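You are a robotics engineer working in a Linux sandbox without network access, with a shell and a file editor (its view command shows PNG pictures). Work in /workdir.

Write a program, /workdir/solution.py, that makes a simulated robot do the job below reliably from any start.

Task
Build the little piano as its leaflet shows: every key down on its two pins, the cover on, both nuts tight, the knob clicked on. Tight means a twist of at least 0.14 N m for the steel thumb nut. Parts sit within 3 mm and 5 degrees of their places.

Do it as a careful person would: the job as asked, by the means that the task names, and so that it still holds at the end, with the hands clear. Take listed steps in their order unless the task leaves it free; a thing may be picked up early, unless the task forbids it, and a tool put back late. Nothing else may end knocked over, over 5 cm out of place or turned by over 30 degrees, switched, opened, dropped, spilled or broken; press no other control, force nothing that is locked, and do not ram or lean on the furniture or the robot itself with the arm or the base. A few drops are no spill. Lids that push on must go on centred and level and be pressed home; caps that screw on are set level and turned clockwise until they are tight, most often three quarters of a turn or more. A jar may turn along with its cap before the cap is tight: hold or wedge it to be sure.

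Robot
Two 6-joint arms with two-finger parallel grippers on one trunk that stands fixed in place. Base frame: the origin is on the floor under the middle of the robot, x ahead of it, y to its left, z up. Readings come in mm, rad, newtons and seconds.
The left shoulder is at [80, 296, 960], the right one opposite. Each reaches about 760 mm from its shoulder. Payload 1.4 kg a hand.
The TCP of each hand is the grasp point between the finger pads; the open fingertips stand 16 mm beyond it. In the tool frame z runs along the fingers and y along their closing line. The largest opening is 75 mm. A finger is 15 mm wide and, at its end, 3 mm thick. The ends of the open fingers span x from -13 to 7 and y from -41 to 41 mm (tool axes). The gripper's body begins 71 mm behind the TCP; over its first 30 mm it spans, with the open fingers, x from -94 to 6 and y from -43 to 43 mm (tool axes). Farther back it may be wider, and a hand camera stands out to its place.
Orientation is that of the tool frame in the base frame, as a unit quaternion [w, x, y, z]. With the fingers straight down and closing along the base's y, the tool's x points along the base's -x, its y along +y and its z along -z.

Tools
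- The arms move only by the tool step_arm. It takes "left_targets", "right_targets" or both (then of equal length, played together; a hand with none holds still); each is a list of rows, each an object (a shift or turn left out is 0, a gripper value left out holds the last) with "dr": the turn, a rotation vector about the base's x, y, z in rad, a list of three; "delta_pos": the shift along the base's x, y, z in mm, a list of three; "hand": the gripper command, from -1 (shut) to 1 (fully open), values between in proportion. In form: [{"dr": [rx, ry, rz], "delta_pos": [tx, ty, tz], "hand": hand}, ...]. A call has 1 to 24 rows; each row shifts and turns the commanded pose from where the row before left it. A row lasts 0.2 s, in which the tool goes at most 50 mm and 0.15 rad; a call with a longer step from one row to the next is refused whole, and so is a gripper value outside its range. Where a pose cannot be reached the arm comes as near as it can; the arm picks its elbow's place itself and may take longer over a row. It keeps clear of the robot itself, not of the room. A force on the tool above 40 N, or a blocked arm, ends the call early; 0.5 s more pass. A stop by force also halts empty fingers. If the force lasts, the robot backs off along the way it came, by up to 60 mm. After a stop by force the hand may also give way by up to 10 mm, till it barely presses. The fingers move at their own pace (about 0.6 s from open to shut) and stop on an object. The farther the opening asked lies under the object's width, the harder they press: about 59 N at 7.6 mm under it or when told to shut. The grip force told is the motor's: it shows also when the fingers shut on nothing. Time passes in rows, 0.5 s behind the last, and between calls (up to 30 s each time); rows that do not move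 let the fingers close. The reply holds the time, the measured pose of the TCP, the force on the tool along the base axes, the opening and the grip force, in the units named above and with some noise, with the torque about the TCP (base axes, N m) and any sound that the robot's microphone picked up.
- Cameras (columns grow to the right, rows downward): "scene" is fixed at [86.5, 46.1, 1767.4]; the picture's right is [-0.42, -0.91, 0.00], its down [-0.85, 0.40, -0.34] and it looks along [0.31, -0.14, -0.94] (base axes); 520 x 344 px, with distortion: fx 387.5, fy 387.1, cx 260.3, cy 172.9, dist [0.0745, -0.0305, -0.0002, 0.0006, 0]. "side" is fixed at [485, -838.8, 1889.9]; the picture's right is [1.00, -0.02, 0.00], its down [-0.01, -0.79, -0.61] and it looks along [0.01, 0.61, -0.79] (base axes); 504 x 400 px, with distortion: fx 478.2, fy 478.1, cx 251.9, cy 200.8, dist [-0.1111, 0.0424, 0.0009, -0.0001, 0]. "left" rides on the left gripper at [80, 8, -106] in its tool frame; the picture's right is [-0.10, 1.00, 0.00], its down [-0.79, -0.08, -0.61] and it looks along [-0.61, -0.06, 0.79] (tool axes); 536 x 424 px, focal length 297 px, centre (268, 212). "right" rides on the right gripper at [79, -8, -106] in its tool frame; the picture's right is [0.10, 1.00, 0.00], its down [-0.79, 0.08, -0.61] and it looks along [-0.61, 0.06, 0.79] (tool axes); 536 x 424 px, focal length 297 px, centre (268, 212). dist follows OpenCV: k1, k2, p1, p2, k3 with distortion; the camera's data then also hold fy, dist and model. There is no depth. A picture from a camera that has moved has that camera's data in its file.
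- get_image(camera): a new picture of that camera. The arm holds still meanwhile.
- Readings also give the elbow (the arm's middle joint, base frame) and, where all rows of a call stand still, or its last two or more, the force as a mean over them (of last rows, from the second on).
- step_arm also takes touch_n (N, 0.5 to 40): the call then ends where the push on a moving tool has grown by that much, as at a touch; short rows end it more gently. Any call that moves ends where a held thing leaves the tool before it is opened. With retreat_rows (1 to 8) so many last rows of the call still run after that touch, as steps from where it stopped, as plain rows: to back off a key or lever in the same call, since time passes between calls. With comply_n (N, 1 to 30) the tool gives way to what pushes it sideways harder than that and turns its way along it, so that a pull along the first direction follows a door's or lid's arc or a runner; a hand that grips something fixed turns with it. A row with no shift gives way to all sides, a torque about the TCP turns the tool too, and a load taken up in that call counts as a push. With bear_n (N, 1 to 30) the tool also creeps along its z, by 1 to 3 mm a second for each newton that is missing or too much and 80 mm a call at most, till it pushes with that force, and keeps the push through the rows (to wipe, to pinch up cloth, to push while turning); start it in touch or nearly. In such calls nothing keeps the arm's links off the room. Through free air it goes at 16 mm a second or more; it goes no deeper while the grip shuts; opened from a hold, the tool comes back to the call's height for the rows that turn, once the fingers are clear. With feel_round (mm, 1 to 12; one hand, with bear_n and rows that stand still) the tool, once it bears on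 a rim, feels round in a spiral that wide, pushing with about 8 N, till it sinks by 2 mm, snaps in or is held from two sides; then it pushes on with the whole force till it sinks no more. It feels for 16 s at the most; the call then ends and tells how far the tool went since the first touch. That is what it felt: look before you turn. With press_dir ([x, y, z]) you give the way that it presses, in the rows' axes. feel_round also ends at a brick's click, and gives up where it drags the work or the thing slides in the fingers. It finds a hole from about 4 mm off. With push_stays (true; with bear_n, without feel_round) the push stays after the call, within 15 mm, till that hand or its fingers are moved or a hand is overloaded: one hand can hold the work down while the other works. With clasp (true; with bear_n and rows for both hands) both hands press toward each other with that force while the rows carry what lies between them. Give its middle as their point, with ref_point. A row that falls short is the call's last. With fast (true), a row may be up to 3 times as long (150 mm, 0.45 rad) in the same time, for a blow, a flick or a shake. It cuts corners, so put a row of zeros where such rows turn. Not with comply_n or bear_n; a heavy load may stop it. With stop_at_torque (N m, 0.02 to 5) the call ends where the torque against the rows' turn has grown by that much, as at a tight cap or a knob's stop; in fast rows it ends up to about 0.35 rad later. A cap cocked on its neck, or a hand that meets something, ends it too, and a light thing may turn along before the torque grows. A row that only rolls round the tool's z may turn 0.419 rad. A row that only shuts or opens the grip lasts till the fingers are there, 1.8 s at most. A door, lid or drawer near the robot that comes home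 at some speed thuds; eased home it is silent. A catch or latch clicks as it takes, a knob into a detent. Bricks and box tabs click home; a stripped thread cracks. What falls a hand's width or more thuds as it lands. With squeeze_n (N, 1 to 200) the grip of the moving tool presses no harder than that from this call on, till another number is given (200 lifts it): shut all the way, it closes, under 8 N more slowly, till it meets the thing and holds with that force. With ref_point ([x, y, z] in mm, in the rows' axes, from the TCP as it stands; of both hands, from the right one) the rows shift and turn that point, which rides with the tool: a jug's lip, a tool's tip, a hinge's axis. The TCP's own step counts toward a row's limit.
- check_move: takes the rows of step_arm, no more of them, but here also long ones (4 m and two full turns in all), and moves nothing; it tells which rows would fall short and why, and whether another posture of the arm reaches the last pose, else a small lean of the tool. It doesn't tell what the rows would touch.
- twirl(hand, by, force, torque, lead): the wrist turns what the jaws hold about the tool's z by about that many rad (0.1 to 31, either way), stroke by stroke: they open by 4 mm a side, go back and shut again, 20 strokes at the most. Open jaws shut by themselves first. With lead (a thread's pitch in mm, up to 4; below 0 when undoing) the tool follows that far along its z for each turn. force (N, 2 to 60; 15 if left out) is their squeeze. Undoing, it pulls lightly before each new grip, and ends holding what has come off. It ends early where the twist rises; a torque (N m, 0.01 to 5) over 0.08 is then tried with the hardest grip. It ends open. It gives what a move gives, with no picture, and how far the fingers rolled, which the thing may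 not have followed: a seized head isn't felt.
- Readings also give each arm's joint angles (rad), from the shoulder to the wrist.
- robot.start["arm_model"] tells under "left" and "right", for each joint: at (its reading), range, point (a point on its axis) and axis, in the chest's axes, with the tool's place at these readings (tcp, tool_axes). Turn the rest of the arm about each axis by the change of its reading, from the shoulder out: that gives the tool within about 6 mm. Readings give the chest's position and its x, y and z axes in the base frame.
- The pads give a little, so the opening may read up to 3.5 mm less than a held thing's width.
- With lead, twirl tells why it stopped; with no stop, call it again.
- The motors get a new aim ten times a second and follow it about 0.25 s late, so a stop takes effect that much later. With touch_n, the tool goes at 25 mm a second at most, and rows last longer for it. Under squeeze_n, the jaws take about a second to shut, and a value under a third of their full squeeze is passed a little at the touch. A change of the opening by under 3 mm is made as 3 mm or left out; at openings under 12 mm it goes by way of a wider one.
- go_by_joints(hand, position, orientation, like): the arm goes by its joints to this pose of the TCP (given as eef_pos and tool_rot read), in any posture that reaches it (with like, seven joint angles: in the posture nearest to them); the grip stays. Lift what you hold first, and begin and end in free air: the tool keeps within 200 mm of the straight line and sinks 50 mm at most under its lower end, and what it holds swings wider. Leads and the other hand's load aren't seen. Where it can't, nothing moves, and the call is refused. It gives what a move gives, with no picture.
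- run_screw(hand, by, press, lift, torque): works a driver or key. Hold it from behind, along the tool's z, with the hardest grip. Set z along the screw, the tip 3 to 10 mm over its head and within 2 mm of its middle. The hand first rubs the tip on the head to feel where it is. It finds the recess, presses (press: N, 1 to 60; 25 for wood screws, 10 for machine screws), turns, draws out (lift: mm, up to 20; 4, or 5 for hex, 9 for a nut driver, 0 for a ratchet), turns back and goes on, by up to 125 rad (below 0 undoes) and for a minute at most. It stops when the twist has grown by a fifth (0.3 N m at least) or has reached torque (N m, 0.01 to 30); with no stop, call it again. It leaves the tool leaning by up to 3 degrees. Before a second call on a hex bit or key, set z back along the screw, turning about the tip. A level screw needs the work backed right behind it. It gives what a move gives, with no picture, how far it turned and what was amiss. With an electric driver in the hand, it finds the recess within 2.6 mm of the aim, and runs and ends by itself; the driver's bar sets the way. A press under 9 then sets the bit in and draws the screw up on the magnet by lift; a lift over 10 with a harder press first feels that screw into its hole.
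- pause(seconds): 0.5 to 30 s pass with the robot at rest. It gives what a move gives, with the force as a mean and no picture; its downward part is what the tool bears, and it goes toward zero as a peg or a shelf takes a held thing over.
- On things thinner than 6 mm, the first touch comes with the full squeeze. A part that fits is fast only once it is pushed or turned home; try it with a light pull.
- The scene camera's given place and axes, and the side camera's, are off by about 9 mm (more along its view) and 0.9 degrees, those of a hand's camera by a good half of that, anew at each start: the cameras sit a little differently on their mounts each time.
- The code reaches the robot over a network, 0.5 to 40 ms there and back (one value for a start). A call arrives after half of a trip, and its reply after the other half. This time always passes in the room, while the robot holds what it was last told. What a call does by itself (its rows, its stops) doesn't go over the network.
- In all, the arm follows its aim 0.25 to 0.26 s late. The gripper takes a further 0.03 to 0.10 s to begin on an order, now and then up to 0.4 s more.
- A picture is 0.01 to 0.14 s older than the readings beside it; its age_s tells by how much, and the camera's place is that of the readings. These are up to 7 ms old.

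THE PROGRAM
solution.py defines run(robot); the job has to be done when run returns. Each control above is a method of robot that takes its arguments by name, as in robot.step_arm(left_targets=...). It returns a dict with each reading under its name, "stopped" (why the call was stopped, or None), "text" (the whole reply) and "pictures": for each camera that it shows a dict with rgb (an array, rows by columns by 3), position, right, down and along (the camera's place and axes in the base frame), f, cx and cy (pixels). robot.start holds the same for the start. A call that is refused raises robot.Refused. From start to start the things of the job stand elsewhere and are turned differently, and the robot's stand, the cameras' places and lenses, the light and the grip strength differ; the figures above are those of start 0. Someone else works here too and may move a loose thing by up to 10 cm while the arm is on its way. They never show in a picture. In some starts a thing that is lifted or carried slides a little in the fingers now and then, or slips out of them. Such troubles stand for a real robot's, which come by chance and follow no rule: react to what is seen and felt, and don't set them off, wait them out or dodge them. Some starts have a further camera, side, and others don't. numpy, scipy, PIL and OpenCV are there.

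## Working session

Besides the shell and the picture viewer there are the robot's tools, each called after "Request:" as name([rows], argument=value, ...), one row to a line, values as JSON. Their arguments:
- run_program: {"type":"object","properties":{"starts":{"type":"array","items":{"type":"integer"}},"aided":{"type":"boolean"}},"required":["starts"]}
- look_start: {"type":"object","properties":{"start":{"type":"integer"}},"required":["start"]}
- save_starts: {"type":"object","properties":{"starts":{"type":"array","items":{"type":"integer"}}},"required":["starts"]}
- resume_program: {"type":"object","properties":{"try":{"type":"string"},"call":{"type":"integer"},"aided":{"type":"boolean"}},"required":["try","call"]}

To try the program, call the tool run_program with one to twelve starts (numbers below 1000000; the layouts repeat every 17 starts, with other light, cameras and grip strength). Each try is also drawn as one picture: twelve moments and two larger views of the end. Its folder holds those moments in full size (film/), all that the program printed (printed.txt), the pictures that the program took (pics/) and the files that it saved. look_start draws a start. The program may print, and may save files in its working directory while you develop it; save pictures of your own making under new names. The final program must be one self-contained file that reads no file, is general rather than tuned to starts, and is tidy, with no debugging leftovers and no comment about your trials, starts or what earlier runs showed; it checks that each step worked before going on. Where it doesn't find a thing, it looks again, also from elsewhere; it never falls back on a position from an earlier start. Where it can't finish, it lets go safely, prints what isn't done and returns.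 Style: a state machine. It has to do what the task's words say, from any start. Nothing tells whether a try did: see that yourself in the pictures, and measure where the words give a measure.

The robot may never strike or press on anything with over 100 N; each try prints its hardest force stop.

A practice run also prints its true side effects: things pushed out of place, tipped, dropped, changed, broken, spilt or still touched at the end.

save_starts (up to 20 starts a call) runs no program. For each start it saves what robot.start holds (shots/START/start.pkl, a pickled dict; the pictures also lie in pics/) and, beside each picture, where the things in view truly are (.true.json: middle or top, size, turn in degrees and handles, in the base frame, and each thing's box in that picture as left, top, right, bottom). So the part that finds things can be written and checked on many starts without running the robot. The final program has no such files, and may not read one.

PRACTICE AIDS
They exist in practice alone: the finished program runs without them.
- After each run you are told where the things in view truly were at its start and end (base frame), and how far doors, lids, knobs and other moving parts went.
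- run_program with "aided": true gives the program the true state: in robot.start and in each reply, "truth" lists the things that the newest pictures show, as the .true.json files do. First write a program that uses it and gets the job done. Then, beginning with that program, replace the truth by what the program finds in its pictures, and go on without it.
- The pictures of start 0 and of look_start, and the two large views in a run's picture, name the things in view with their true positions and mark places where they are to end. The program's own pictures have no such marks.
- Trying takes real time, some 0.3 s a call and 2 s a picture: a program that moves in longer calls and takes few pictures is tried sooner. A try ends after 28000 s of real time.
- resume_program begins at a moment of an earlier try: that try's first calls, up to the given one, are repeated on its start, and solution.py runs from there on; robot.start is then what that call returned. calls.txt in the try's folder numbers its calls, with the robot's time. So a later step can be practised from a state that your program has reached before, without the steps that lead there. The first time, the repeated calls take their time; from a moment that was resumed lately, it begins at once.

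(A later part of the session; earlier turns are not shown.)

```bash
cd /workdir && cat src/g_plan.py
```

```text
# --------------------------------------------------------------------------
# The leaflet's steps, the ways to hold each part, and which of them will do
# --------------------------------------------------------------------------
# A part meets its pins, stud or shaft `catch` mm over its seat and is let go `drop` mm over it.
Step = namedtuple("Step", "shape seat catch drop")
STEPS = (
    [Step(shape, pose((x, PIN_ROW, BOARD)), PIN_TOP - BOARD, 9.0)
     for shape, x in zip((KEY_C, KEY_D, KEY_E, KEY_C, KEY_D, KEY_D, KEY_E, KEY_TOP), WHITE_X)]
    + [Step(BLACK, pose((x, PIN_ROW, BOARD)), PIN_TOP - BOARD, 8.0) for x in BLACK_X]
    + [Step(COVER, pose((0, STUDS[0][1], TOWER - 11)), STUD_TOP - TOWER, 5.0)]
    + [Step(NUT, pose((*stud, TOWER + 3)), STUD_TOP - TOWER - 3, 7.5) for stud in STUDS]
    + [Step(KNOB, pose((*SHAFT, CHEEK + 1)), SHAFT_TOP - CHEEK - 1, 0.7)])

# A grip is the tool's pose in the thing's frame as the fingers shut, and once they have turned
# the thing square. Only an exact one serves to seat a part.
GRIP = np.dtype([("pose", float, (4, 4)), ("square", float, (4, 4)),
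                 ("width", float), ("cost", float), ("exact", bool)])
PITCHES = {-15: 0.6, 0: 0.2, 12: 0.0, 24: 0.1, 35: 0.5, 45: 1.5}
ROUND_PITCHES = {-42: 2.5, -30: 1.5, -15: 0.6, 0: 0.0, 15: 0.2, 30: 0.5, 45: 1.5}
ALONG_X, ALONG_Y = (0, 180), (90, -90)
PLAY_TO_PICK, PLAY_TO_SEAT = 14.0, 7.0
SPINS = np.array([0, 40, -40, 20, -20, 60, -60, 80, -80]) * DEG
ELBOW_ROOM = Shape("elbow room", [(-130, -130, 0, 130, 130, 1)])


def grips_at(place, width, headings, cost=0.0, pitches=PITCHES, exact=40, roll=0):
    """Grips with the fingertips at a place; up to the pitch `exact` they serve to seat the part."""
    grips = []
    for heading, (pitch, dislike), side in itertools.product(headings, pitches.items(), {roll, -roll}):
        rotation = tool_turn(heading * DEG, pitch * DEG)
        lowest = (FINGER[2:4] * (1, 0, 1) @ rotation[2]).min()
        pad = rotation @ (0, 0, 9) * (1, 1, 0)
        square = pose(place - pad - lowest * UP, rotation)
        centre = place + 3 * UP
        rolled = pose(centre, tool_turn(heading * DEG, pitch * DEG, side * DEG) @ rotation.T) @ shifted(square, -centre)
        grips.append((rolled, square, width, cost + dislike, abs(pitch) <= exact and not roll))
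    return np.array(grips, GRIP)


def white_grips(shape):
    left, right = shape.boxes[1, :, 0]
    return [grips_at(((left + right) / 2, -42, 5), right - left, ALONG_Y),
            grips_at((0, -84, 5), 20, ALONG_Y, 0.7),
            grips_at(((left + right) / 2, 11, 4), right - left, ALONG_Y, 1.2, exact=-1),
            grips_at((0, -92, 4), 20, [90], 1.2, {48: 2.0}),
            grips_at(((left + right) / 2, 12, 4), right - left, [-90], 1.2, {48: 2.0}),
            grips_at(((left + right) / 2, -42, 6.5), right - left, ALONG_Y, 2.0, roll=14)]


def white_hooks(shape):
    left, right = shape.boxes[1, :, 0]
    middle = (left + right) / 2
    return [(0, -100, 0, -1), (middle, 20, 0, 1), (0, -88, 0, 0), (middle, 4, 0, 0), (10, -88, 1, 0), (-10, -88, -1, 0),
            (right, -40, 1, 0), (left, -40, -1, 0), (right, 8, 1, 0), (left, 8, -1, 0)]


def round_hooks(radius):
    return [(*(radius * out), *out) for out in turn(2, np.arange(0, 360, 12) * DEG)[:, :2, 0]]


GRIPS = {shape: np.concatenate(grips) for shape, grips in {
    **{shape: white_grips(shape) for shape in WHITES},
    BLACK: [grips_at((0, -38, 6), 10.2, ALONG_Y), grips_at((0, -54, 6), 10.2, ALONG_Y, 0.5),
            grips_at((0, 10, 4), 10.2, ALONG_Y, 0.8, exact=-1),
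            grips_at((0, -40, 7), 10.2, ALONG_Y, 1.5, roll=15), grips_at((0, -40, 10), 10.2, ALONG_Y, 2.5, roll=28),
            grips_at((0, -41.3, 13.5), 35.3, ALONG_X, 1.5, ROUND_PITCHES, exact=-1)],
    COVER: [grips_at((x, 0, 6), 50, ALONG_X, abs(x) / 80, exact=40 if abs(x) < 70 else -1)
            for x in (-95, -62, -21, 10, 62, 95)],
    NUT: [grips_at((0, 0, 4), 20.6, [0], pitches=ROUND_PITCHES, exact=0)],
    KNOB: [grips_at((0, 0, 4), 22, [0], pitches=ROUND_PITCHES, exact=15)],
    CASE: [grips_at((x, y, z), width, ALONG_Y, cost)
           for x, width in ((-103.6, 36.8), (96.6, 22.8)) for y, z, cost in ((88, 28.5, 0), (6, 15, 0))]
    + [grips_at((x, 103, 28.5), 50, ALONG_X, 0.3) for x in (-110, 96)]
    + [grips_at((x, 125.35, 28), 5.3, ALONG_X, 0.5) for x in (-60, 60)]
    + [grips_at((*stud, 44), 20.6, ALONG_Y, 3.0) for stud in STUDS],
}.items()}

# Where shut fingertips slide a part: x, y and the outward normal of its edge; with none they rub on its top.
HOOKS = {**{shape: white_hooks(shape) for shape in WHITES},
         BLACK: [(0, -63, 0, -1), (0, 20, 0, 1), (0, 4, 0, 0), (5.1, 10, 1, 0), (-5.1, 10, -1, 0)],
         COVER: [(x, 25 * side, 0, side) for x in (-97, -50, 0, 50, 97) for side in (1, -1)]
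         + [(107 * side, y, side, 0) for y in (-19, 0, 19) for side in (1, -1)] + [(x, -5, 0, 0) for x in (-76, 0, 76)],
         NUT: round_hooks(10.5), KNOB: round_hooks(11)}
# How the fingers stand there: whereto they tilt, counted from the arm's heading, by how much, and their spin.
TOUCH_TURNS = np.array([(swing, tilt, spin) for tilt in (-50, -35, -20, 0, 20, 35, 44, 51, 57)
                        for swing in ((0, 30, -30, 60, -60) if tilt < 0 else (0, 12, -12, 24, -24, 40, -40) if tilt else (0,))
                        for spin in (0, 45, -45, 70, -70, 90, -90)]) * DEG

# A way to hold a thing: an arm, the tool's pose in the thing's frame, and the number of the grip.
Hold = namedtuple("Hold", "arm pose number")
# A way to slide a thing: a hold at a point of it, the shift, the thing's likely path and the parts in that path.
Pull = namedtuple("Pull", "hold point shift path blockers rubs")


class Planner:
    def __init__(self, bench):
        self.bench, self.arms, self.hooked = bench, bench.arms, []
        self.corners, self.area = [], None

    def widen_area(self):
        """Takes the table to be free and sound wherever the kit has been seen to lie, and in between."""
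        self.corners += [carry(t.pose, t.shape.outline(5))[:, :2] for t in self.bench.things if t.sightings]
        self.area = ConvexHull(np.vstack(self.corners)).equations

    @staticmethod
    def tools(arm, shape, at, phase="pose", spins=SPINS):
        """Tool poses by pose, grip and, for a round thing, by how it is taken to be turned."""
        at = np.reshape(at, (-1, 1, 4, 4))
        if not shape.turns:
            heading = np.arctan2(*(at[:, 0, :2, 3] - arm.kinematics.base[:2]).T[::-1])
            at = pose(at[..., :3, 3], turn(2, heading[:, None] + spins))
        return at[:, None] @ GRIPS[shape][phase][:, None]

    @staticmethod
    def strain(arm, tools, least=0.05):
        """A cost for poses, and those over them, that leave the joints little room."""
        room = np.minimum(*(arm.model.angles_for(shifted(tools, h * UP))[1] for h in (0, 40)))
        return np.where(room > least, 0.12 / np.maximum(room, least), np.inf)

    def costs(self, arm, shape, at, solids, play, phase="pose", spins=SPINS):
        """The cost of each grip on a thing among solids, and the tool pose for it."""
        tools, grips = self.tools(arm, shape, at, phase, spins)[0], GRIPS[shape]
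        costs = self.strain(arm, tools)
        for width in np.unique(grips["width"]):
            which = np.isfinite(costs) & (grips["width"] == width)[:, None]
            if which.any():
                _, wide, near = self.bench.clearance(arm, tools[which], min(width + play, OPEN), solids)
                costs[which] += np.where((wide > 6) & (near > 0.7), 1 / np.maximum(near, 1) + 4 / np.maximum(wide, 6), np.inf)
        costs += 0.01 * np.arange(costs.shape[1])
        return costs.min(1) + grips["cost"], tools[np.arange(len(tools)), costs.argmin(1)]

    def pick_costs(self, arm, thing, at=None, phase="pose"):
        solids = self.bench.solids([] if thing is self.bench.case else [thing])
        costs, tools = self.costs(arm, thing.shape, thing.pose if at is None else at, solids, PLAY_TO_PICK, phase)
        for hold in thing.failed_holds if at is None else ():
            if hold.arm is arm and hold.number is not None:
                costs += 2.5 * (GRIPS[thing.shape]["pose"][:, :3, 2] @ GRIPS[thing.shape]["pose"][hold.number, :3, 2] > 0.99)
        return costs, tools

    def seat_costs(self, arm, step, case=None):
        case = self.bench.case.pose if case is None else case
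        before = STEPS[:[s is step for s in STEPS].index(True)]
        solids = [(CASE, case)] + [(s.shape, case @ s.seat) for s in before]
        costs, tools = self.costs(arm, step.shape, case @ shifted(step.seat, step.drop * UP), solids, PLAY_TO_SEAT,
                                  spins=SPINS[:3] if step.shape is NUT else SPINS)
        return np.where(GRIPS[step.shape]["exact"], costs, np.inf), tools

    def can_seat(self, step, case=None):
        return any(np.isfinite(self.seat_costs(arm, step, case)[0]).any() for arm in self.arms)

    def direct(self, step, things):
        """The cheapest thing and hold that go straight to the seat, or None."""
        best = np.inf, None
        for arm in self.arms:
            seating = self.seat_costs(arm, step)[0]
            for thing in things if np.isfinite(seating).any() else ():
                costs, tools = self.pick_costs(arm, thing)
                k = np.argmin(costs + 2 * seating)
                if costs[k] + 2 * seating[k] < best[0]:
                    hold = Hold(arm, inv(thing.pose) @ tools[k], k)
                    best = costs[k] + 2 * seating[k], (thing, hold)
        return best[1]

    def inside(self, shape, poses, margin=0.0):
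        """Which poses keep the shape on the patch of table where the kit lay."""
        return (carry(poses, shape.outline())[..., :2] @ self.area[:, :2].T + self.area[:, 2] < margin).all((1, 2))

    def in_the_way(self, thing, paths, margin):
        """For each path of the thing: which loose parts it would touch, and whether it is open at all."""
        others = [t for t in self.bench.parts if t.loose and t is not thing]
        walls = self.bench.fixtures() + [(t.shape, t.pose) for t in [self.bench.case] if t is not thing]
        touched = []
        for solid in [(t.shape, t.pose) for t in others] + walls:
            gaps = outline_gaps(thing.shape, paths, [solid])
            touched.append(gaps[:, 1:].min(1) < np.minimum(margin, gaps[:, 0] - 0.5))
        touched = np.array(touched).T
        return [list(itertools.compress(others, row)) for row in touched], ~touched[:, len(others):].any(1)

    def free_spots(self, thing, keep_off=()):
        """Poses on the table that are clear of all else, and what it costs to take the thing to each."""
        shape, rng = thing.shape, self.bench.rng
        middles = np.c_[rng.uniform((150, -650), (650, 650), (6000, 2)), np.full(6000, TABLE)]
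        spots = pose(middles, turn(2, rng.uniform(-math.pi, math.pi, 6000))) @ pose(-shape.middle)
        spots = spots[self.inside(shape, spots)]
        lying = [(t.shape, t.pose) for t in self.bench.things if t.loose and t is not thing]
        gaps = outline_gaps(shape, spots, lying + self.bench.fixtures() + list(keep_off))
        spots, gaps = spots[gaps > 12][:500], np.minimum(gaps[gaps > 12][:500], 40)
        return spots, 25 / gaps + np.linalg.norm(spots[:, :3, 3] - thing.pose[:3, 3], axis=1) / 400

    def resting_spot(self, arm):
        """A free spot where the arm can lay down what it holds, or None."""
        thing = arm.held
        spots, costs = self.free_spots(thing)
        tools = spots @ inv(thing.grip)
        _, wide, near = self.bench.clearance(arm, tools, min(arm.width + PLAY_TO_PICK, OPEN), self.bench.solids([thing]))
        costs = np.where((wide > 6) & (near > 3), costs + self.strain(arm, tools), np.inf)
        return spots[costs.argmin()] if np.isfinite(costs).any() else None

    def ferry(self, thing, step=None, keep_off=()):
        """A hold and a free spot to which it takes the thing, from where it best goes on to its seat."""
        shape, picks = thing.shape, [self.pick_costs(arm, thing) for arm in self.arms]
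        if not any(np.isfinite(costs).any() for costs, _ in picks):
            return None
        spots, total = self.free_spots(thing, keep_off)
        strains = [self.strain(arm, self.tools(arm, shape, spots, "square"), 0.12).min(2) for arm in self.arms]
        there = np.hstack([strain + costs for strain, (costs, _) in zip(strains, picks)]).min(1)
        wanted = [2 * self.seat_costs(arm, step)[0] if step else GRIPS[shape]["cost"] for arm in self.arms]
        onward = np.minimum(np.hstack([s + w for s, w in zip(strains, wanted)]).min(1), 20)
        total += there + onward - np.isfinite(np.hstack(strains)).mean(1)
        for i in np.argsort(total)[:min(40, np.isfinite(total).sum())]:
            layings = [self.pick_costs(arm, thing, spots[i], "square") for arm in self.arms]
            if onward[i] < 20 and min((costs + w).min() for (costs, _), w in zip(layings, wanted)) > onward[i] + 1.5:
                continue
            both = np.array([pick[0] + laying[0] for pick, laying in zip(picks, layings)])
            side, k = np.unravel_index(both.argmin(), both.shape)
            if np.isfinite(both[side, k]):
                hold = Hold(self.arms[side], inv(thing.pose) @ picks[side][1][k], k)
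                return hold, layings[side][1][k] @ inv(squared(shape, hold))
        return None

    def touch(self, arm, thing, hook):
        """The best hold of the shut fingertips at a hook: its cost, the hold, the point and the normal."""
        point = carry(thing.pose, (*hook[:2], 10 if thing.shape is COVER or not any(hook[2:]) else 5))
        normal, heading = thing.pose[:3, :2] @ hook[2:], math.atan2(*(point - arm.kinematics.base)[1::-1])
        swings, tilts, spins = TOUCH_TURNS.T
        rotations = turn(2, heading + swings) @ turn(1, -tilts) @ turn(2, spins - swings * (tilts < 0)) @ FINGERS_DOWN
        tools, slopes = fingertips_at(point, rotations, normal), overhang(rotations, normal)
        edge = np.cross(UP, normal)
        tools = shifted(tools, (6 * (slopes < 1) * (rotations[..., 2] @ edge))[:, None] * edge)
        costs = self.strain(arm, tools, 0.01)
        usable = np.isfinite(costs) & (slopes < (np.inf if thing.shape.turns else 0.6))
        _, wide, near = self.bench.clearance(arm, tools[usable], SHUT, self.bench.solids([thing]))
        usable[usable] = (wide > 4) & (near > 2)
        costs = np.minimum(costs, 1.5) + 0.5 * tilts ** 2 + 0.1 * np.abs(spins) + 0.3 * np.abs(swings) + slopes
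        costs[~usable] = np.inf
        return costs.min(), Hold(arm, inv(thing.pose) @ tools[costs.argmin()], None), point, normal

    def neighbours(self, thing):
        """The loose parts close beside a thing, the nearest first."""
        gaps = {t: outline_gaps(thing.shape, thing.pose[None], [(t.shape, t.pose)])[0]
                for t in self.bench.parts if t.loose and t is not thing}
        return sorted((t for t in gaps if gaps[t] < 60), key=gaps.get)

    def remoteness(self, shape, poses):
        """How far a thing's middle and its nearest corner lie from the arms, and how deep by the trunk."""
        points = carry(poses, np.vstack([shape.middle, shape.outline()]))[..., :2]
        far = np.array([np.linalg.norm(points - arm.kinematics.base[:2], axis=-1) for arm in self.arms])
        far = ((far[..., 0] + far[..., 1:].min(-1)) / 2).min(0)
        return np.maximum(far - 480, 0) + 2 * np.maximum(240 - points[:, 0, 0], 0)

    def fetch(self, thing):
        """The best pull for a part that no grip reaches, or None."""
        best = np.inf, None
        for arm, hook in itertools.product(self.arms, HOOKS[thing.shape]):
            cost, hold, point, normal = self.touch(arm, thing, hook)
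            if np.isinf(cost):
                continue
            if normal.any():
                ways = turn(2, np.array([0, 20, -20]) * DEG * thing.shape.turns) @ -normal
            else:
                ways = turn(2, np.arange(0, 360, 20) * DEG)[:, :, 0]
            pulls = np.concatenate([45 * ways, 80 * ways])
            paths, shifts = trails(thing, point, pulls), slides(thing, np.c_[pulls, 0 * pulls[:, 0]], 7)
            blockers, is_open = self.in_the_way(thing, np.concatenate([paths, shifts], 1), 8)
            tools = (shifts[:, 2::2] @ hold.pose).reshape(-1, 4, 4)
            _, wide, near = self.bench.clearance(arm, tools, SHUT, self.bench.solids([thing]))
            is_open &= ((wide > 2) & (near > 4)).reshape(len(pulls), -1).all(1)
            onward = np.min([(self.strain(a, self.tools(a, thing.shape, paths[:, -1])).min(2)
                              + GRIPS[thing.shape]["cost"]).min(1) for a in self.arms], 0)
            gain = self.remoteness(thing.shape, thing.pose[None]) - self.remoteness(thing.shape, paths[:, -1])
            costs = cost + np.minimum(onward, 5) - gain / 15 + 6 * (gain < 5) + [1.5 * len(b) for b in blockers]
            costs += 4 * (not normal.any()) + 2 * sum(np.linalg.norm(point - p) < 8 for p in self.hooked)
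            costs[~(is_open & self.inside(thing.shape, paths[:, -1], 25))] = np.inf
            i = costs.argmin()
            if costs[i] < best[0]:
                best = costs[i], Pull(hold, point, pulls[i], paths[i], blockers[i], not normal.any())
        return best[1]

    def straightening(self, key):
        """A hold beside the front of a seated white key and the push that sets it straight, or None."""
        cost, hold, _, normal = min((self.touch(arm, key, (10, -88, 1, 0)) for arm in self.arms), key=lambda t: t[0])
        return (hold, -(8 + 88 * key.lean) * normal) if np.isfinite(cost) else None

    def case_move(self, needed, later):
        """A short path for the case to where the needed steps, and most later ones, can be done; and the parts in its way."""
        case, shifts = self.bench.case, np.arange(-180, 181, 20)
        moves = np.array(list(itertools.product(shifts, shifts, [0], np.arange(-45, 46, 15) * DEG)))
        moves = moves[self.inside(CASE, slides(case, moves, 2)[:, 1], 15)]
        ends = slides(case, moves, 2)[:, 1]
        strain = np.array([self.seat_strain(step, ends) for step in needed + later])
        moves, strain = (a[np.isfinite(strain[:len(needed)]).all(0)] for a in (moves, strain.T))
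        cost = np.linalg.norm(moves * (1, 1, 0, 130), axis=1) / 60 + 4 * np.minimum(strain, 1.5).max(1)
        cost += 4 * np.isinf(strain).sum(1)
        order = np.argsort(cost)[:250]
        paths = slides(case, moves[order], 7)
        blockers, is_open = self.in_the_way(case, paths, 15)
        cost = cost[order] + [1.5 * len(things) for things in blockers]
        for i in np.argsort(cost):
            if is_open[i] and all(self.can_seat(step, paths[i, -1]) for step in needed):
                return paths[i], blockers[i]
        return None

    def seat_strain(self, step, cases):
        """The least strain of seating a part, reach alone considered, for many poses of the case."""
        grips = GRIPS[step.shape]
        return np.min([np.where(grips["exact"] & (grips["cost"] < 1), self.strain(
            arm, self.tools(arm, step.shape, cases @ step.seat, spins=SPINS[:3]), 0.12).min(2), np.inf).min(1) for arm in self.arms], 0)

    def case_hold(self, path):
        """The hold that takes the case farthest along a path, and the pose that it gets to."""
        case, best = self.bench.case, (np.inf, None)
        heading = unit(carry(path[-1], CASE.middle) - case.middle)
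        for arm in self.arms:
            costs, tools = self.pick_costs(arm, case)
            for k in np.nonzero(np.isfinite(costs))[0]:
                hold = Hold(arm, inv(case.pose) @ tools[k], k)
                along = path @ hold.pose
                free = np.isfinite(self.strain(arm, along)) & (self.bench.clearance(arm, along, OPEN)[1] > 0)
                last = np.argmin(np.r_[free, False]) - 1
                lever = tools[k, :3, 3] - case.middle
                cost = costs[k] - last + abs(np.cross(lever, heading)[2]) / 80 - lever @ heading / 200
                if last > 0 and cost < best[0]:
                    best = cost, (hold, path[last])
        return best[1]


def squared(shape, hold):
    """The tool's pose in the frame of a held thing, once the fingers have turned it square."""
    grip = GRIPS[shape][hold.number]
    return hold.pose @ inv(grip["pose"]) @ grip["square"]


def slides(thing, moves, count):
    """Paths on which a thing shifts, and turns about its middle, by each move (x, y, 0, yaw)."""
    moves = moves[:, None] * np.linspace(0, 1, count)[:, None]
    return pose(thing.middle + moves[..., :3], turn(2, moves[..., 3])) @ shifted(thing.pose, -thing.middle)


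def trails(thing, point, pulls, count=7):
    """Paths on which a thing slides and swings as a point of it is led along each of the pulls."""
    lever, swing, paths = (point - thing.middle) * (1, 1, 0), np.zeros(len(pulls)), []
    inertia = (np.ptp(thing.shape.outline(), axis=0) ** 2).sum() / 12 + lever @ lever
    for share in np.linspace(0, 1, count):
        paths.append(pose(point + share * pulls, turn(2, swing)) @ shifted(thing.pose, -point))
        swing = swing + np.cross(turn(2, swing) @ lever, pulls)[:, 2] / inertia / (count - 1)
    return np.stack(paths, 1)


def outline_gaps(shape, poses, solids):
    """The least gap between the outline of a shape, at many poses, and those of the solids."""
    def gaps(points, t, outline):
        return box_distance(carry(t, points)[..., :2], outline[None, ::2, :2]).min(-1)

    return np.min([np.minimum(gaps(shape.rim(15), inv(at) @ poses, solid.outline()),
                              gaps(solid.outline(), inv(poses) @ at, shape.outline())) for solid, at in solids], 0)
```

```bash
cd /workdir && cat src/i_machine.py; cat exp/go.py; cat build.sh
```

```text
# --------------------------------------------------------------------------
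# The state machine
# --------------------------------------------------------------------------
class State(enum.Enum):
    ORIENT = "learn where the case and the arms are"
    SURVEY = "find the parts"
    CHOOSE = "choose the next move"
    MOVE_CASE = "slide the case within reach"
    FERRY = "carry a part to a handier spot"
    FETCH = "draw a part within reach"
    STRAIGHTEN = "push a white key out of the last one's room"
    MOUNT = "pick up the next part"
    SET_DOWN = "let a key or the cover down on its seat"
    SETTLE = "press it down and feel that it is home"
    LIFT_OFF = "take a part that stuck off again"
    TIGHTEN = "screw a nut tight"
    PRESS = "press the knob home"
    PUT_BACK = "lay a held part down again"
    FIND_CASE = "find the case again"
    FINISH = "let go, clear the hands and tell what is not done"
    END = "end"


class Assembly:
    def __init__(self, robot):
        self.bench = Bench(robot)
        self.hands, self.planner = Hands(self.bench), Planner(self.bench)
        self.count = self.moves = self.troubles = 0
        self.plan = self.focus = self.failure = None
        self.stuck_at = 0.0

    @property
    def step(self):
        return STEPS[self.count]

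    def run(self, state=State.ORIENT):
        while state is not State.END:
            try:
                state = getattr(self, state.name.lower())()
            except Trouble as trouble:
                state = self.recover(state, trouble)

    def orient(self):
        bench = self.bench
        bench.find_case()
        for arm in sorted(bench.arms, key=lambda a: np.linalg.norm(a.kinematics.base - bench.case.middle)):
            if not bench.calibrate(arm):
                raise Trouble(f"the {arm.side} hand's camera does not show the case")
            bench.scene_error = bench.case.pose @ inv(bench.as_pictured)
        bench.shots = None
        return State.SURVEY

    def survey(self):
        self.bench.survey(self.focus)
        self.planner.widen_area()
        return State.CHOOSE

    def choose(self):
        if self.count == len(STEPS):
            return State.FINISH
        planner, step = self.planner, self.step
        self.moves += 1
        if self.moves > 30:
            raise Trouble(f"no move brings the {step.shape.name} to its seat")
        if fallen := [t for t in self.bench.parts if t.askew and t.sightings]:
            return self.choose_relocation(fallen[:1], step if fallen[0].shape is step.shape else None)
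        if not planner.can_seat(step):
            return self.choose_case_move([step])
        if step.shape is COVER and self.moves < 8:
            for later in STEPS[self.count + 1:]:
                with contextlib.suppress(Trouble):
                    if not planner.can_seat(later):
                        return self.choose_case_move([step, later])
        if step.shape is KEY_TOP and (key := self.bench.marks[-1]).lean > 1.1 * DEG and self.moves < 12:
            if plan := planner.straightening(key):
                self.plan = key, *plan
                return State.STRAIGHTEN
        things = [t for t in self.bench.parts if t.loose and t.shape is step.shape and t.sightings]
        if not things:
            raise Trouble(f"no {step.shape.name} was found")
        if plan := planner.direct(step, things):
            self.plan = plan
            return State.MOUNT
        return self.choose_relocation(things, step)

    def choose_case_move(self, needed):
        move = self.planner.case_move(needed, STEPS[self.count + 1:])
        if move is None:
            raise Trouble(f"the seat of the {self.step.shape.name} is out of reach")
        path, blockers = move
        if blockers:
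            return self.choose_relocation(blockers, None, [(CASE, at) for at in path])
        self.plan = self.planner.case_hold(path)
        if self.plan is None:
            raise Trouble("the case is out of reach")
        return State.MOVE_CASE

    def choose_relocation(self, things, step, keep_off=(), depth=2):
        """Carries one of the things elsewhere, or hooks it, or first clears away what hinders that."""
        for thing in things:
            if plan := self.planner.ferry(thing, step, keep_off):
                self.plan = thing, *plan
                return State.FERRY
        for thing in things if depth else ():
            pull = self.planner.fetch(thing)
            if (pull is None or pull.rubs) and (neighbours := self.planner.neighbours(thing)):
                with contextlib.suppress(Trouble):
                    return self.choose_relocation(neighbours, None, [(ELBOW_ROOM, pose(thing.middle))], 0)
            if pull and pull.blockers:
                return self.choose_relocation(pull.blockers, None, [(thing.shape, at) for at in pull.path], depth - 1)
            if pull:
                self.plan = thing, pull.hold, pull.shift, pull.path
                self.planner.hooked.append(pull.point)
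                return State.FETCH
        raise Trouble(f"the {things[0].shape.name} is out of reach")

    def move_case(self):
        self.hands.slide_case(*self.plan)
        return State.CHOOSE

    def ferry(self):
        thing, hold, spot = self.plan
        self.hands.pick(thing, hold)
        self.hands.lay(hold.arm, spot)
        return State.CHOOSE

    def fetch(self):
        thing, hold, pull, path = self.plan
        self.hands.push(thing, hold, pull)
        self.forget(thing)
        self.focus = carry(path[len(path) // 2], thing.shape.middle)
        self.bench.hints += [(thing.shape, at) for at in path[::3]]
        return State.SURVEY

    def straighten(self):
        self.hands.push(*self.plan)
        self.bench.unsettle()
        self.bench.look(self.plan[1].arm)
        return State.CHOOSE

    def mount(self):
        thing, hold = self.plan
        self.hands.pick(thing, hold)
        if not thing.shape.turns:
            costs, tools = self.planner.seat_costs(hold.arm, self.step)
            hold.arm.seat_yaw = yaw_of(inv(self.bench.case.pose) @ tools[costs.argmin()] @ inv(hold.pose))
        return {NUT: State.TIGHTEN, KNOB: State.PRESS}.get(thing.shape, State.SET_DOWN)

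    def put_on_case(self, thing):
        thing.holder.held = None
        thing.sit(self.bench.case, self.step.seat)

    def forget(self, thing):
        """Strikes out a part, so that the next survey looks for it, first where it last was."""
        self.focus = thing.middle * (1, 1, 0) + TABLE * UP
        self.bench.parts.remove(thing)
        if thing.holder:
            thing.holder.held = None

    def step_done(self):
        self.count, self.moves, self.troubles, self.plan = self.count + 1, 0, 0, None
        return State.CHOOSE

    def set_down(self):
        thing, hold = self.plan
        self.hands.thread(hold.arm, self.step)
        self.put_on_case(thing)
        self.hands.let_go(hold.arm)
        return State.SETTLE

    def settle(self):
        (thing, hold), bench = self.plan, self.bench
        height = self.hands.press_down(thing, hold)
        if height < -4:
            raise Dropped(thing)
        bench.unsettle()
        view, _ = bench.look(hold.arm)
        if thing.shape is COVER:
            height = max(height, (self.hands.measure(hold.arm, view, thing) or 0) - 2)
        if height >= 2:
            self.stuck_at = height
            return State.LIFT_OFF
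        if thing.shape is not BLACK:
            bench.marks.append(thing)
            bench.look(hold.arm, view)
        return self.step_done()

    def lift_off(self):
        thing, hold = self.plan
        arm, at = hold.arm, shifted(thing.pose, max(self.stuck_at, self.step.drop) * UP)
        arm.move(shifted(at @ hold.pose, 20 * UP), 5, width=arm.held_width + PLAY_TO_SEAT + 3, rest=2)
        arm.take(thing, self.hands.shut_on(thing, hold, at))
        arm.rise(25, 4)
        raise Trouble(f"the {thing.shape.name} stuck {self.stuck_at:.0f} mm over its seat")

    def tighten(self):
        nut, hold = self.plan
        if hold.arm.held:
            self.hands.thread(hold.arm, self.step)
            self.put_on_case(nut)
        tight = self.hands.screw(hold.arm, nut)
        hold.arm.rise(28)
        off = self.hands.measure(hold.arm, self.bench.look(hold.arm)[0], nut)
        if not tight or (off or 0) > 5.5:
            raise Trouble("the nut does not get tight on the cover")
        return self.step_done()

    def press(self):
        knob, hold = self.plan
        self.hands.thread(hold.arm, self.step)
        if not self.hands.snap_on(hold.arm):
            hold.arm.rise(25, 4)
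            raise Trouble("the knob does not click on")
        self.put_on_case(knob)
        self.hands.let_go(hold.arm, PLAY_TO_PICK)
        return self.step_done()

    def put_back(self):
        for arm in self.bench.arms:
            if arm.held:
                spot = self.planner.resting_spot(arm)
                if spot is None:
                    raise Trouble(f"there is no room to lay the {arm.held.shape.name} down")
                self.hands.lay(arm, spot)
        return State.FINISH if self.failure else State.CHOOSE

    def find_case(self):
        self.bench.find_case()
        self.bench.check_case()
        return State.PUT_BACK

    def finish(self):
        for arm in self.bench.arms:
            self.bench.park(arm)
        if self.count < len(STEPS):
            print(f"Stopped because {self.failure}. Not done:", ", ".join(s.shape.name for s in STEPS[self.count:]))
        return State.END

    def recover(self, state, trouble):
        """Chooses the state that mends a trouble, or gives up after too many in one step."""
        bench, thing = self.bench, getattr(trouble, "thing", None)
        holding = any(arm.held for arm in bench.arms)
        self.troubles += 1
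        if state is State.FINISH or self.troubles > 14:
            return State.END
        if self.troubles > (2 if state is State.ORIENT else 10) or state is State.TIGHTEN and not holding:
            self.failure = self.failure or trouble
        if state in (State.ORIENT, State.SURVEY) and not self.failure:
            return state
        if state in (State.MOUNT, State.FERRY, State.SET_DOWN, State.TIGHTEN, State.PRESS):
            self.plan[0].failed_holds.append(self.plan[1])
        if thing and (thing is bench.case or state is State.STRAIGHTEN) and not self.failure:
            return State.FIND_CASE
        if thing in bench.parts:
            self.forget(thing)
        if any(arm.held for arm in bench.arms):
            return State.PUT_BACK
        if self.failure:
            return State.FINISH
        if state in (State.SETTLE, State.LIFT_OFF) and not thing:
            return State.SETTLE
        return State.SURVEY if thing or state is State.CHOOSE else State.CHOOSE


def run(robot):
    Assembly(robot).run()
import glob as _glob,re as _re
def _wrap(cls,name,after=None,before=None):
    f=getattr(cls,name)
    def g(self,*a,**k):
        if before: before(self,*a,**k)
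        r=f(self,*a,**k)
        if after: after(self,r,*a,**k)
        return r
    g.__name__=name;setattr(cls,name,g)
def tw(d): return np.r_[d[:3],d[3:]/DEG].round(1)
def rel(b,t,seat): return tw(pose_twist(inv(b.case.pose@seat)@t.pose))
def desc(h): return f'{h.arm.side[0].upper()} at {h.pose[:3,3].round()} yaw {yaw_of(h.pose@pose((0,0,0),FINGERS_DOWN))/DEG:.0f} tilt {180-tilt_of(h.pose)/DEG:.0f}'
def keep(m,state):
    if REC.off: return
    if _N in DROP and time.time()-REC.t0>3600: raise RuntimeError('time')
    t=REC.pause(seconds=.5)['time_s'];n=REC.base+len(REC.log)-1;m.state=state
    _P(open(f'ck{n}_{t:.2f}.pkl','wb')).dump(m);say(f'== ck {n}',state.name,m.count)
    open('notes.txt','w').write('\n'.join(REC.notes))
def planned(m,r):
    p=m.plan
    if r in(State.MOUNT,State.FERRY,State.FETCH,State.STRAIGHTEN): say(r.name,p[0].shape.name,p[0].middle[:2].round(),round(yaw_of(p[0].pose)/DEG),desc(p[1]),p[2].round() if r in(State.FETCH,State.STRAIGHTEN) else carry(p[2],p[0].shape.middle)[:2].round() if r is State.FERRY else '')
    elif r is State.MOVE_CASE: say(r.name,m.bench.case.middle[:2].round(),round(yaw_of(m.bench.case.pose)/DEG),'to',carry(p[1],CASE.middle)[:2].round(),round(yaw_of(p[1])/DEG),desc(p[0]))
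_wrap(Assembly,'choose',planned,lambda m:keep(m,State.CHOOSE))
_wrap(Assembly,'tighten',None,lambda m:keep(m,State.TIGHTEN))
_wrap(Assembly,'press',None,lambda m:keep(m,State.PRESS))
_wrap(Assembly,'recover',None,lambda m,s,t:say('TROUBLE',s.name,m.count,t))
_wrap(Bench,'survey',lambda b,r,*a,**k:say('survey',r,[s.name for s in b.missing()],len(b.parts)))
_wrap(Bench,'calibrate',lambda b,r,a:say('calibrated',r,a.side,(b.belief.mean[a.model.offset]/DEG).round(1)))
_wrap(Hands,'grasp',lambda h,r,t,hold:say('  grasp w',hold.arm.width,'off',(inv(t.pose)@hold.arm.tool-hold.pose)[:3,3].round(1)))
def pre(h,a,**k): h.g0=a.held.grip
def post(h,r,a,**k):
    b=h.bench;say('   held',tw(pose_twist(inv(h.g0)@a.held.grip)) if a.held.grip is not h.g0 else '=',a.width,'case' if b.case in r else '-',len(r))
_wrap(Hands,'look',post,pre)
_wrap(Hands,'bring',lambda h,r,a,s,o:say('  lean',a.seat_yaw/DEG,np.array([k.lean/DEG for k in h.bench.marks]).round(1)) if s.shape in KEYS else 0)
_wrap(Assembly,'settle',lambda m,r:say('  leans',np.array([k.lean/DEG for k in m.bench.marks]).round(1)))
_wrap(Hands,'off_seat',lambda h,r,t,s:say('  height',rel(h.bench,t,s.seat),np.round(r,1),t.holder.lead.round(1)))
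_wrap(Hands,'measure',lambda h,r,*a:say('  measure',r))
_wrap(Hands,'slide_case',lambda h,r,*a:say('  case',h.bench.case.middle[:2].round(),round(yaw_of(h.bench.case.pose)/DEG)))
_wrap(Hands,'push',lambda h,r,t,*a:say('  pushed'))
_wrap(Hands,'lay',lambda h,r,*a:say('  laid'))
_wrap(Hands,'press_down',lambda h,r,*a:say('  touch',r))
_wrap(Arm,'orbit',lambda a,r,x:say('   orbit',x))
_wrap(Arm,'rock',lambda a,r,*x:say('   rock'))
_wrap(Hands,'snap_on',lambda h,r,a:say('  snap',r,a.sounds))
_wrap(Hands,'wrench',lambda h,r,a,n,x,i:say('  wrench',r,'idle',i,[o[a.side+'_wrist_torque'][2] for _,_,o in REC.log[-14:] if a.side+'_wrist_torque' in o],a.sounds))
_wrap(Hands,'screw',lambda h,r,a,n:say('  screw',r,a.sounds))
def resume(robot):
    REC.base=0
    if robot.start['time_s']<.01: return None
    f=max(_glob.glob(f"/workdir/runs/*/ck*_{robot.start['time_s']:.2f}.pkl"),key=os.path.getmtime);REC.base=int(_re.findall(r'ck(\d+)',f)[0]);say('resumed',f)
    return restore(f)
SKIP=(69,);DROP=(68,69,74)
_N=int(_re.findall(r'start(\d+)',os.getcwd()+'start0')[0]);_rng=np.random.default_rng(_N)
def drop_tests():
    fly,play,survey,choose=Bench.fly,Arm.play,Bench.survey,Assembly.choose
    def fly2(b,arm,goal,width=None):
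        arm.letgo=bool(arm.held) and _rng.random()<(.8 if _N in SKIP else .6)
        try: fly(b,arm,goal,width)
        finally: arm.letgo=False
    def play2(a,angles,width=None,rest=0,**o):
        if not getattr(a,'letgo',0) or not 6<len(angles)<25: return play(a,angles,width,rest,**o)
        k=int(_rng.integers(2,len(angles)-2));head=len(a.rows_through(angles[:k]));rows=a.rows_through(angles[:k+3]);rows[head]['hand']=float(min(2*(a.width+16)/OPEN-1,1))
        for j in range(0,len(rows),24): a.read(a.robot.step_arm(**{a.side+'_targets':rows[j:j+24]}))
        a.aim=angles[k+2];t=a.held;at=a.model.tool(Stance(angles[k],0.))@t.grip
        say('DROPTEST',t.shape.name,(carry(at,t.shape.middle)-TABLE*UP).round(),k,len(angles));raise Dropped(t)
    def survey2(b,lost_at=None,views=30):
        r=survey(b,lost_at,views if lost_at is None else 7)
        if not r and lost_at is not None:
            for s in b.missing(): say('GIVEUP',s.name);STOCK[s]-=1
        say('  askew',[(t.shape.name,t.middle.round(),round(tilt_of(t.pose)/DEG)) for t in b.parts if t.askew])
        return r
    def choose2(m):
        while m.count<17 and not any(t.loose and t.shape is m.step.shape for t in m.bench.parts): m.step_done()
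        return choose(m)
    Bench.fly,Arm.play,Bench.survey,Assembly.choose=fly2,play2,survey2,choose2
def main(robot):
    m=resume(robot)
    if _N in DROP: drop_tests()
    if m is None: m=Assembly(robot);m.state=State.ORIENT;m.count=13*(_N in SKIP)
    try: m.run(m.state)
    finally: say('END count',m.count,'troubles',m.troubles,loud=True)
#!/bin/bash
# build.sh [exp/main.py]: dev build with recorder; no argument: the final program
cd /workdir
if [ -z "$1" ]; then cat src/*.py > solution.py; else cat src/*.py exp/rec.py "$@" > solution.py; fi
python undefined.py
```

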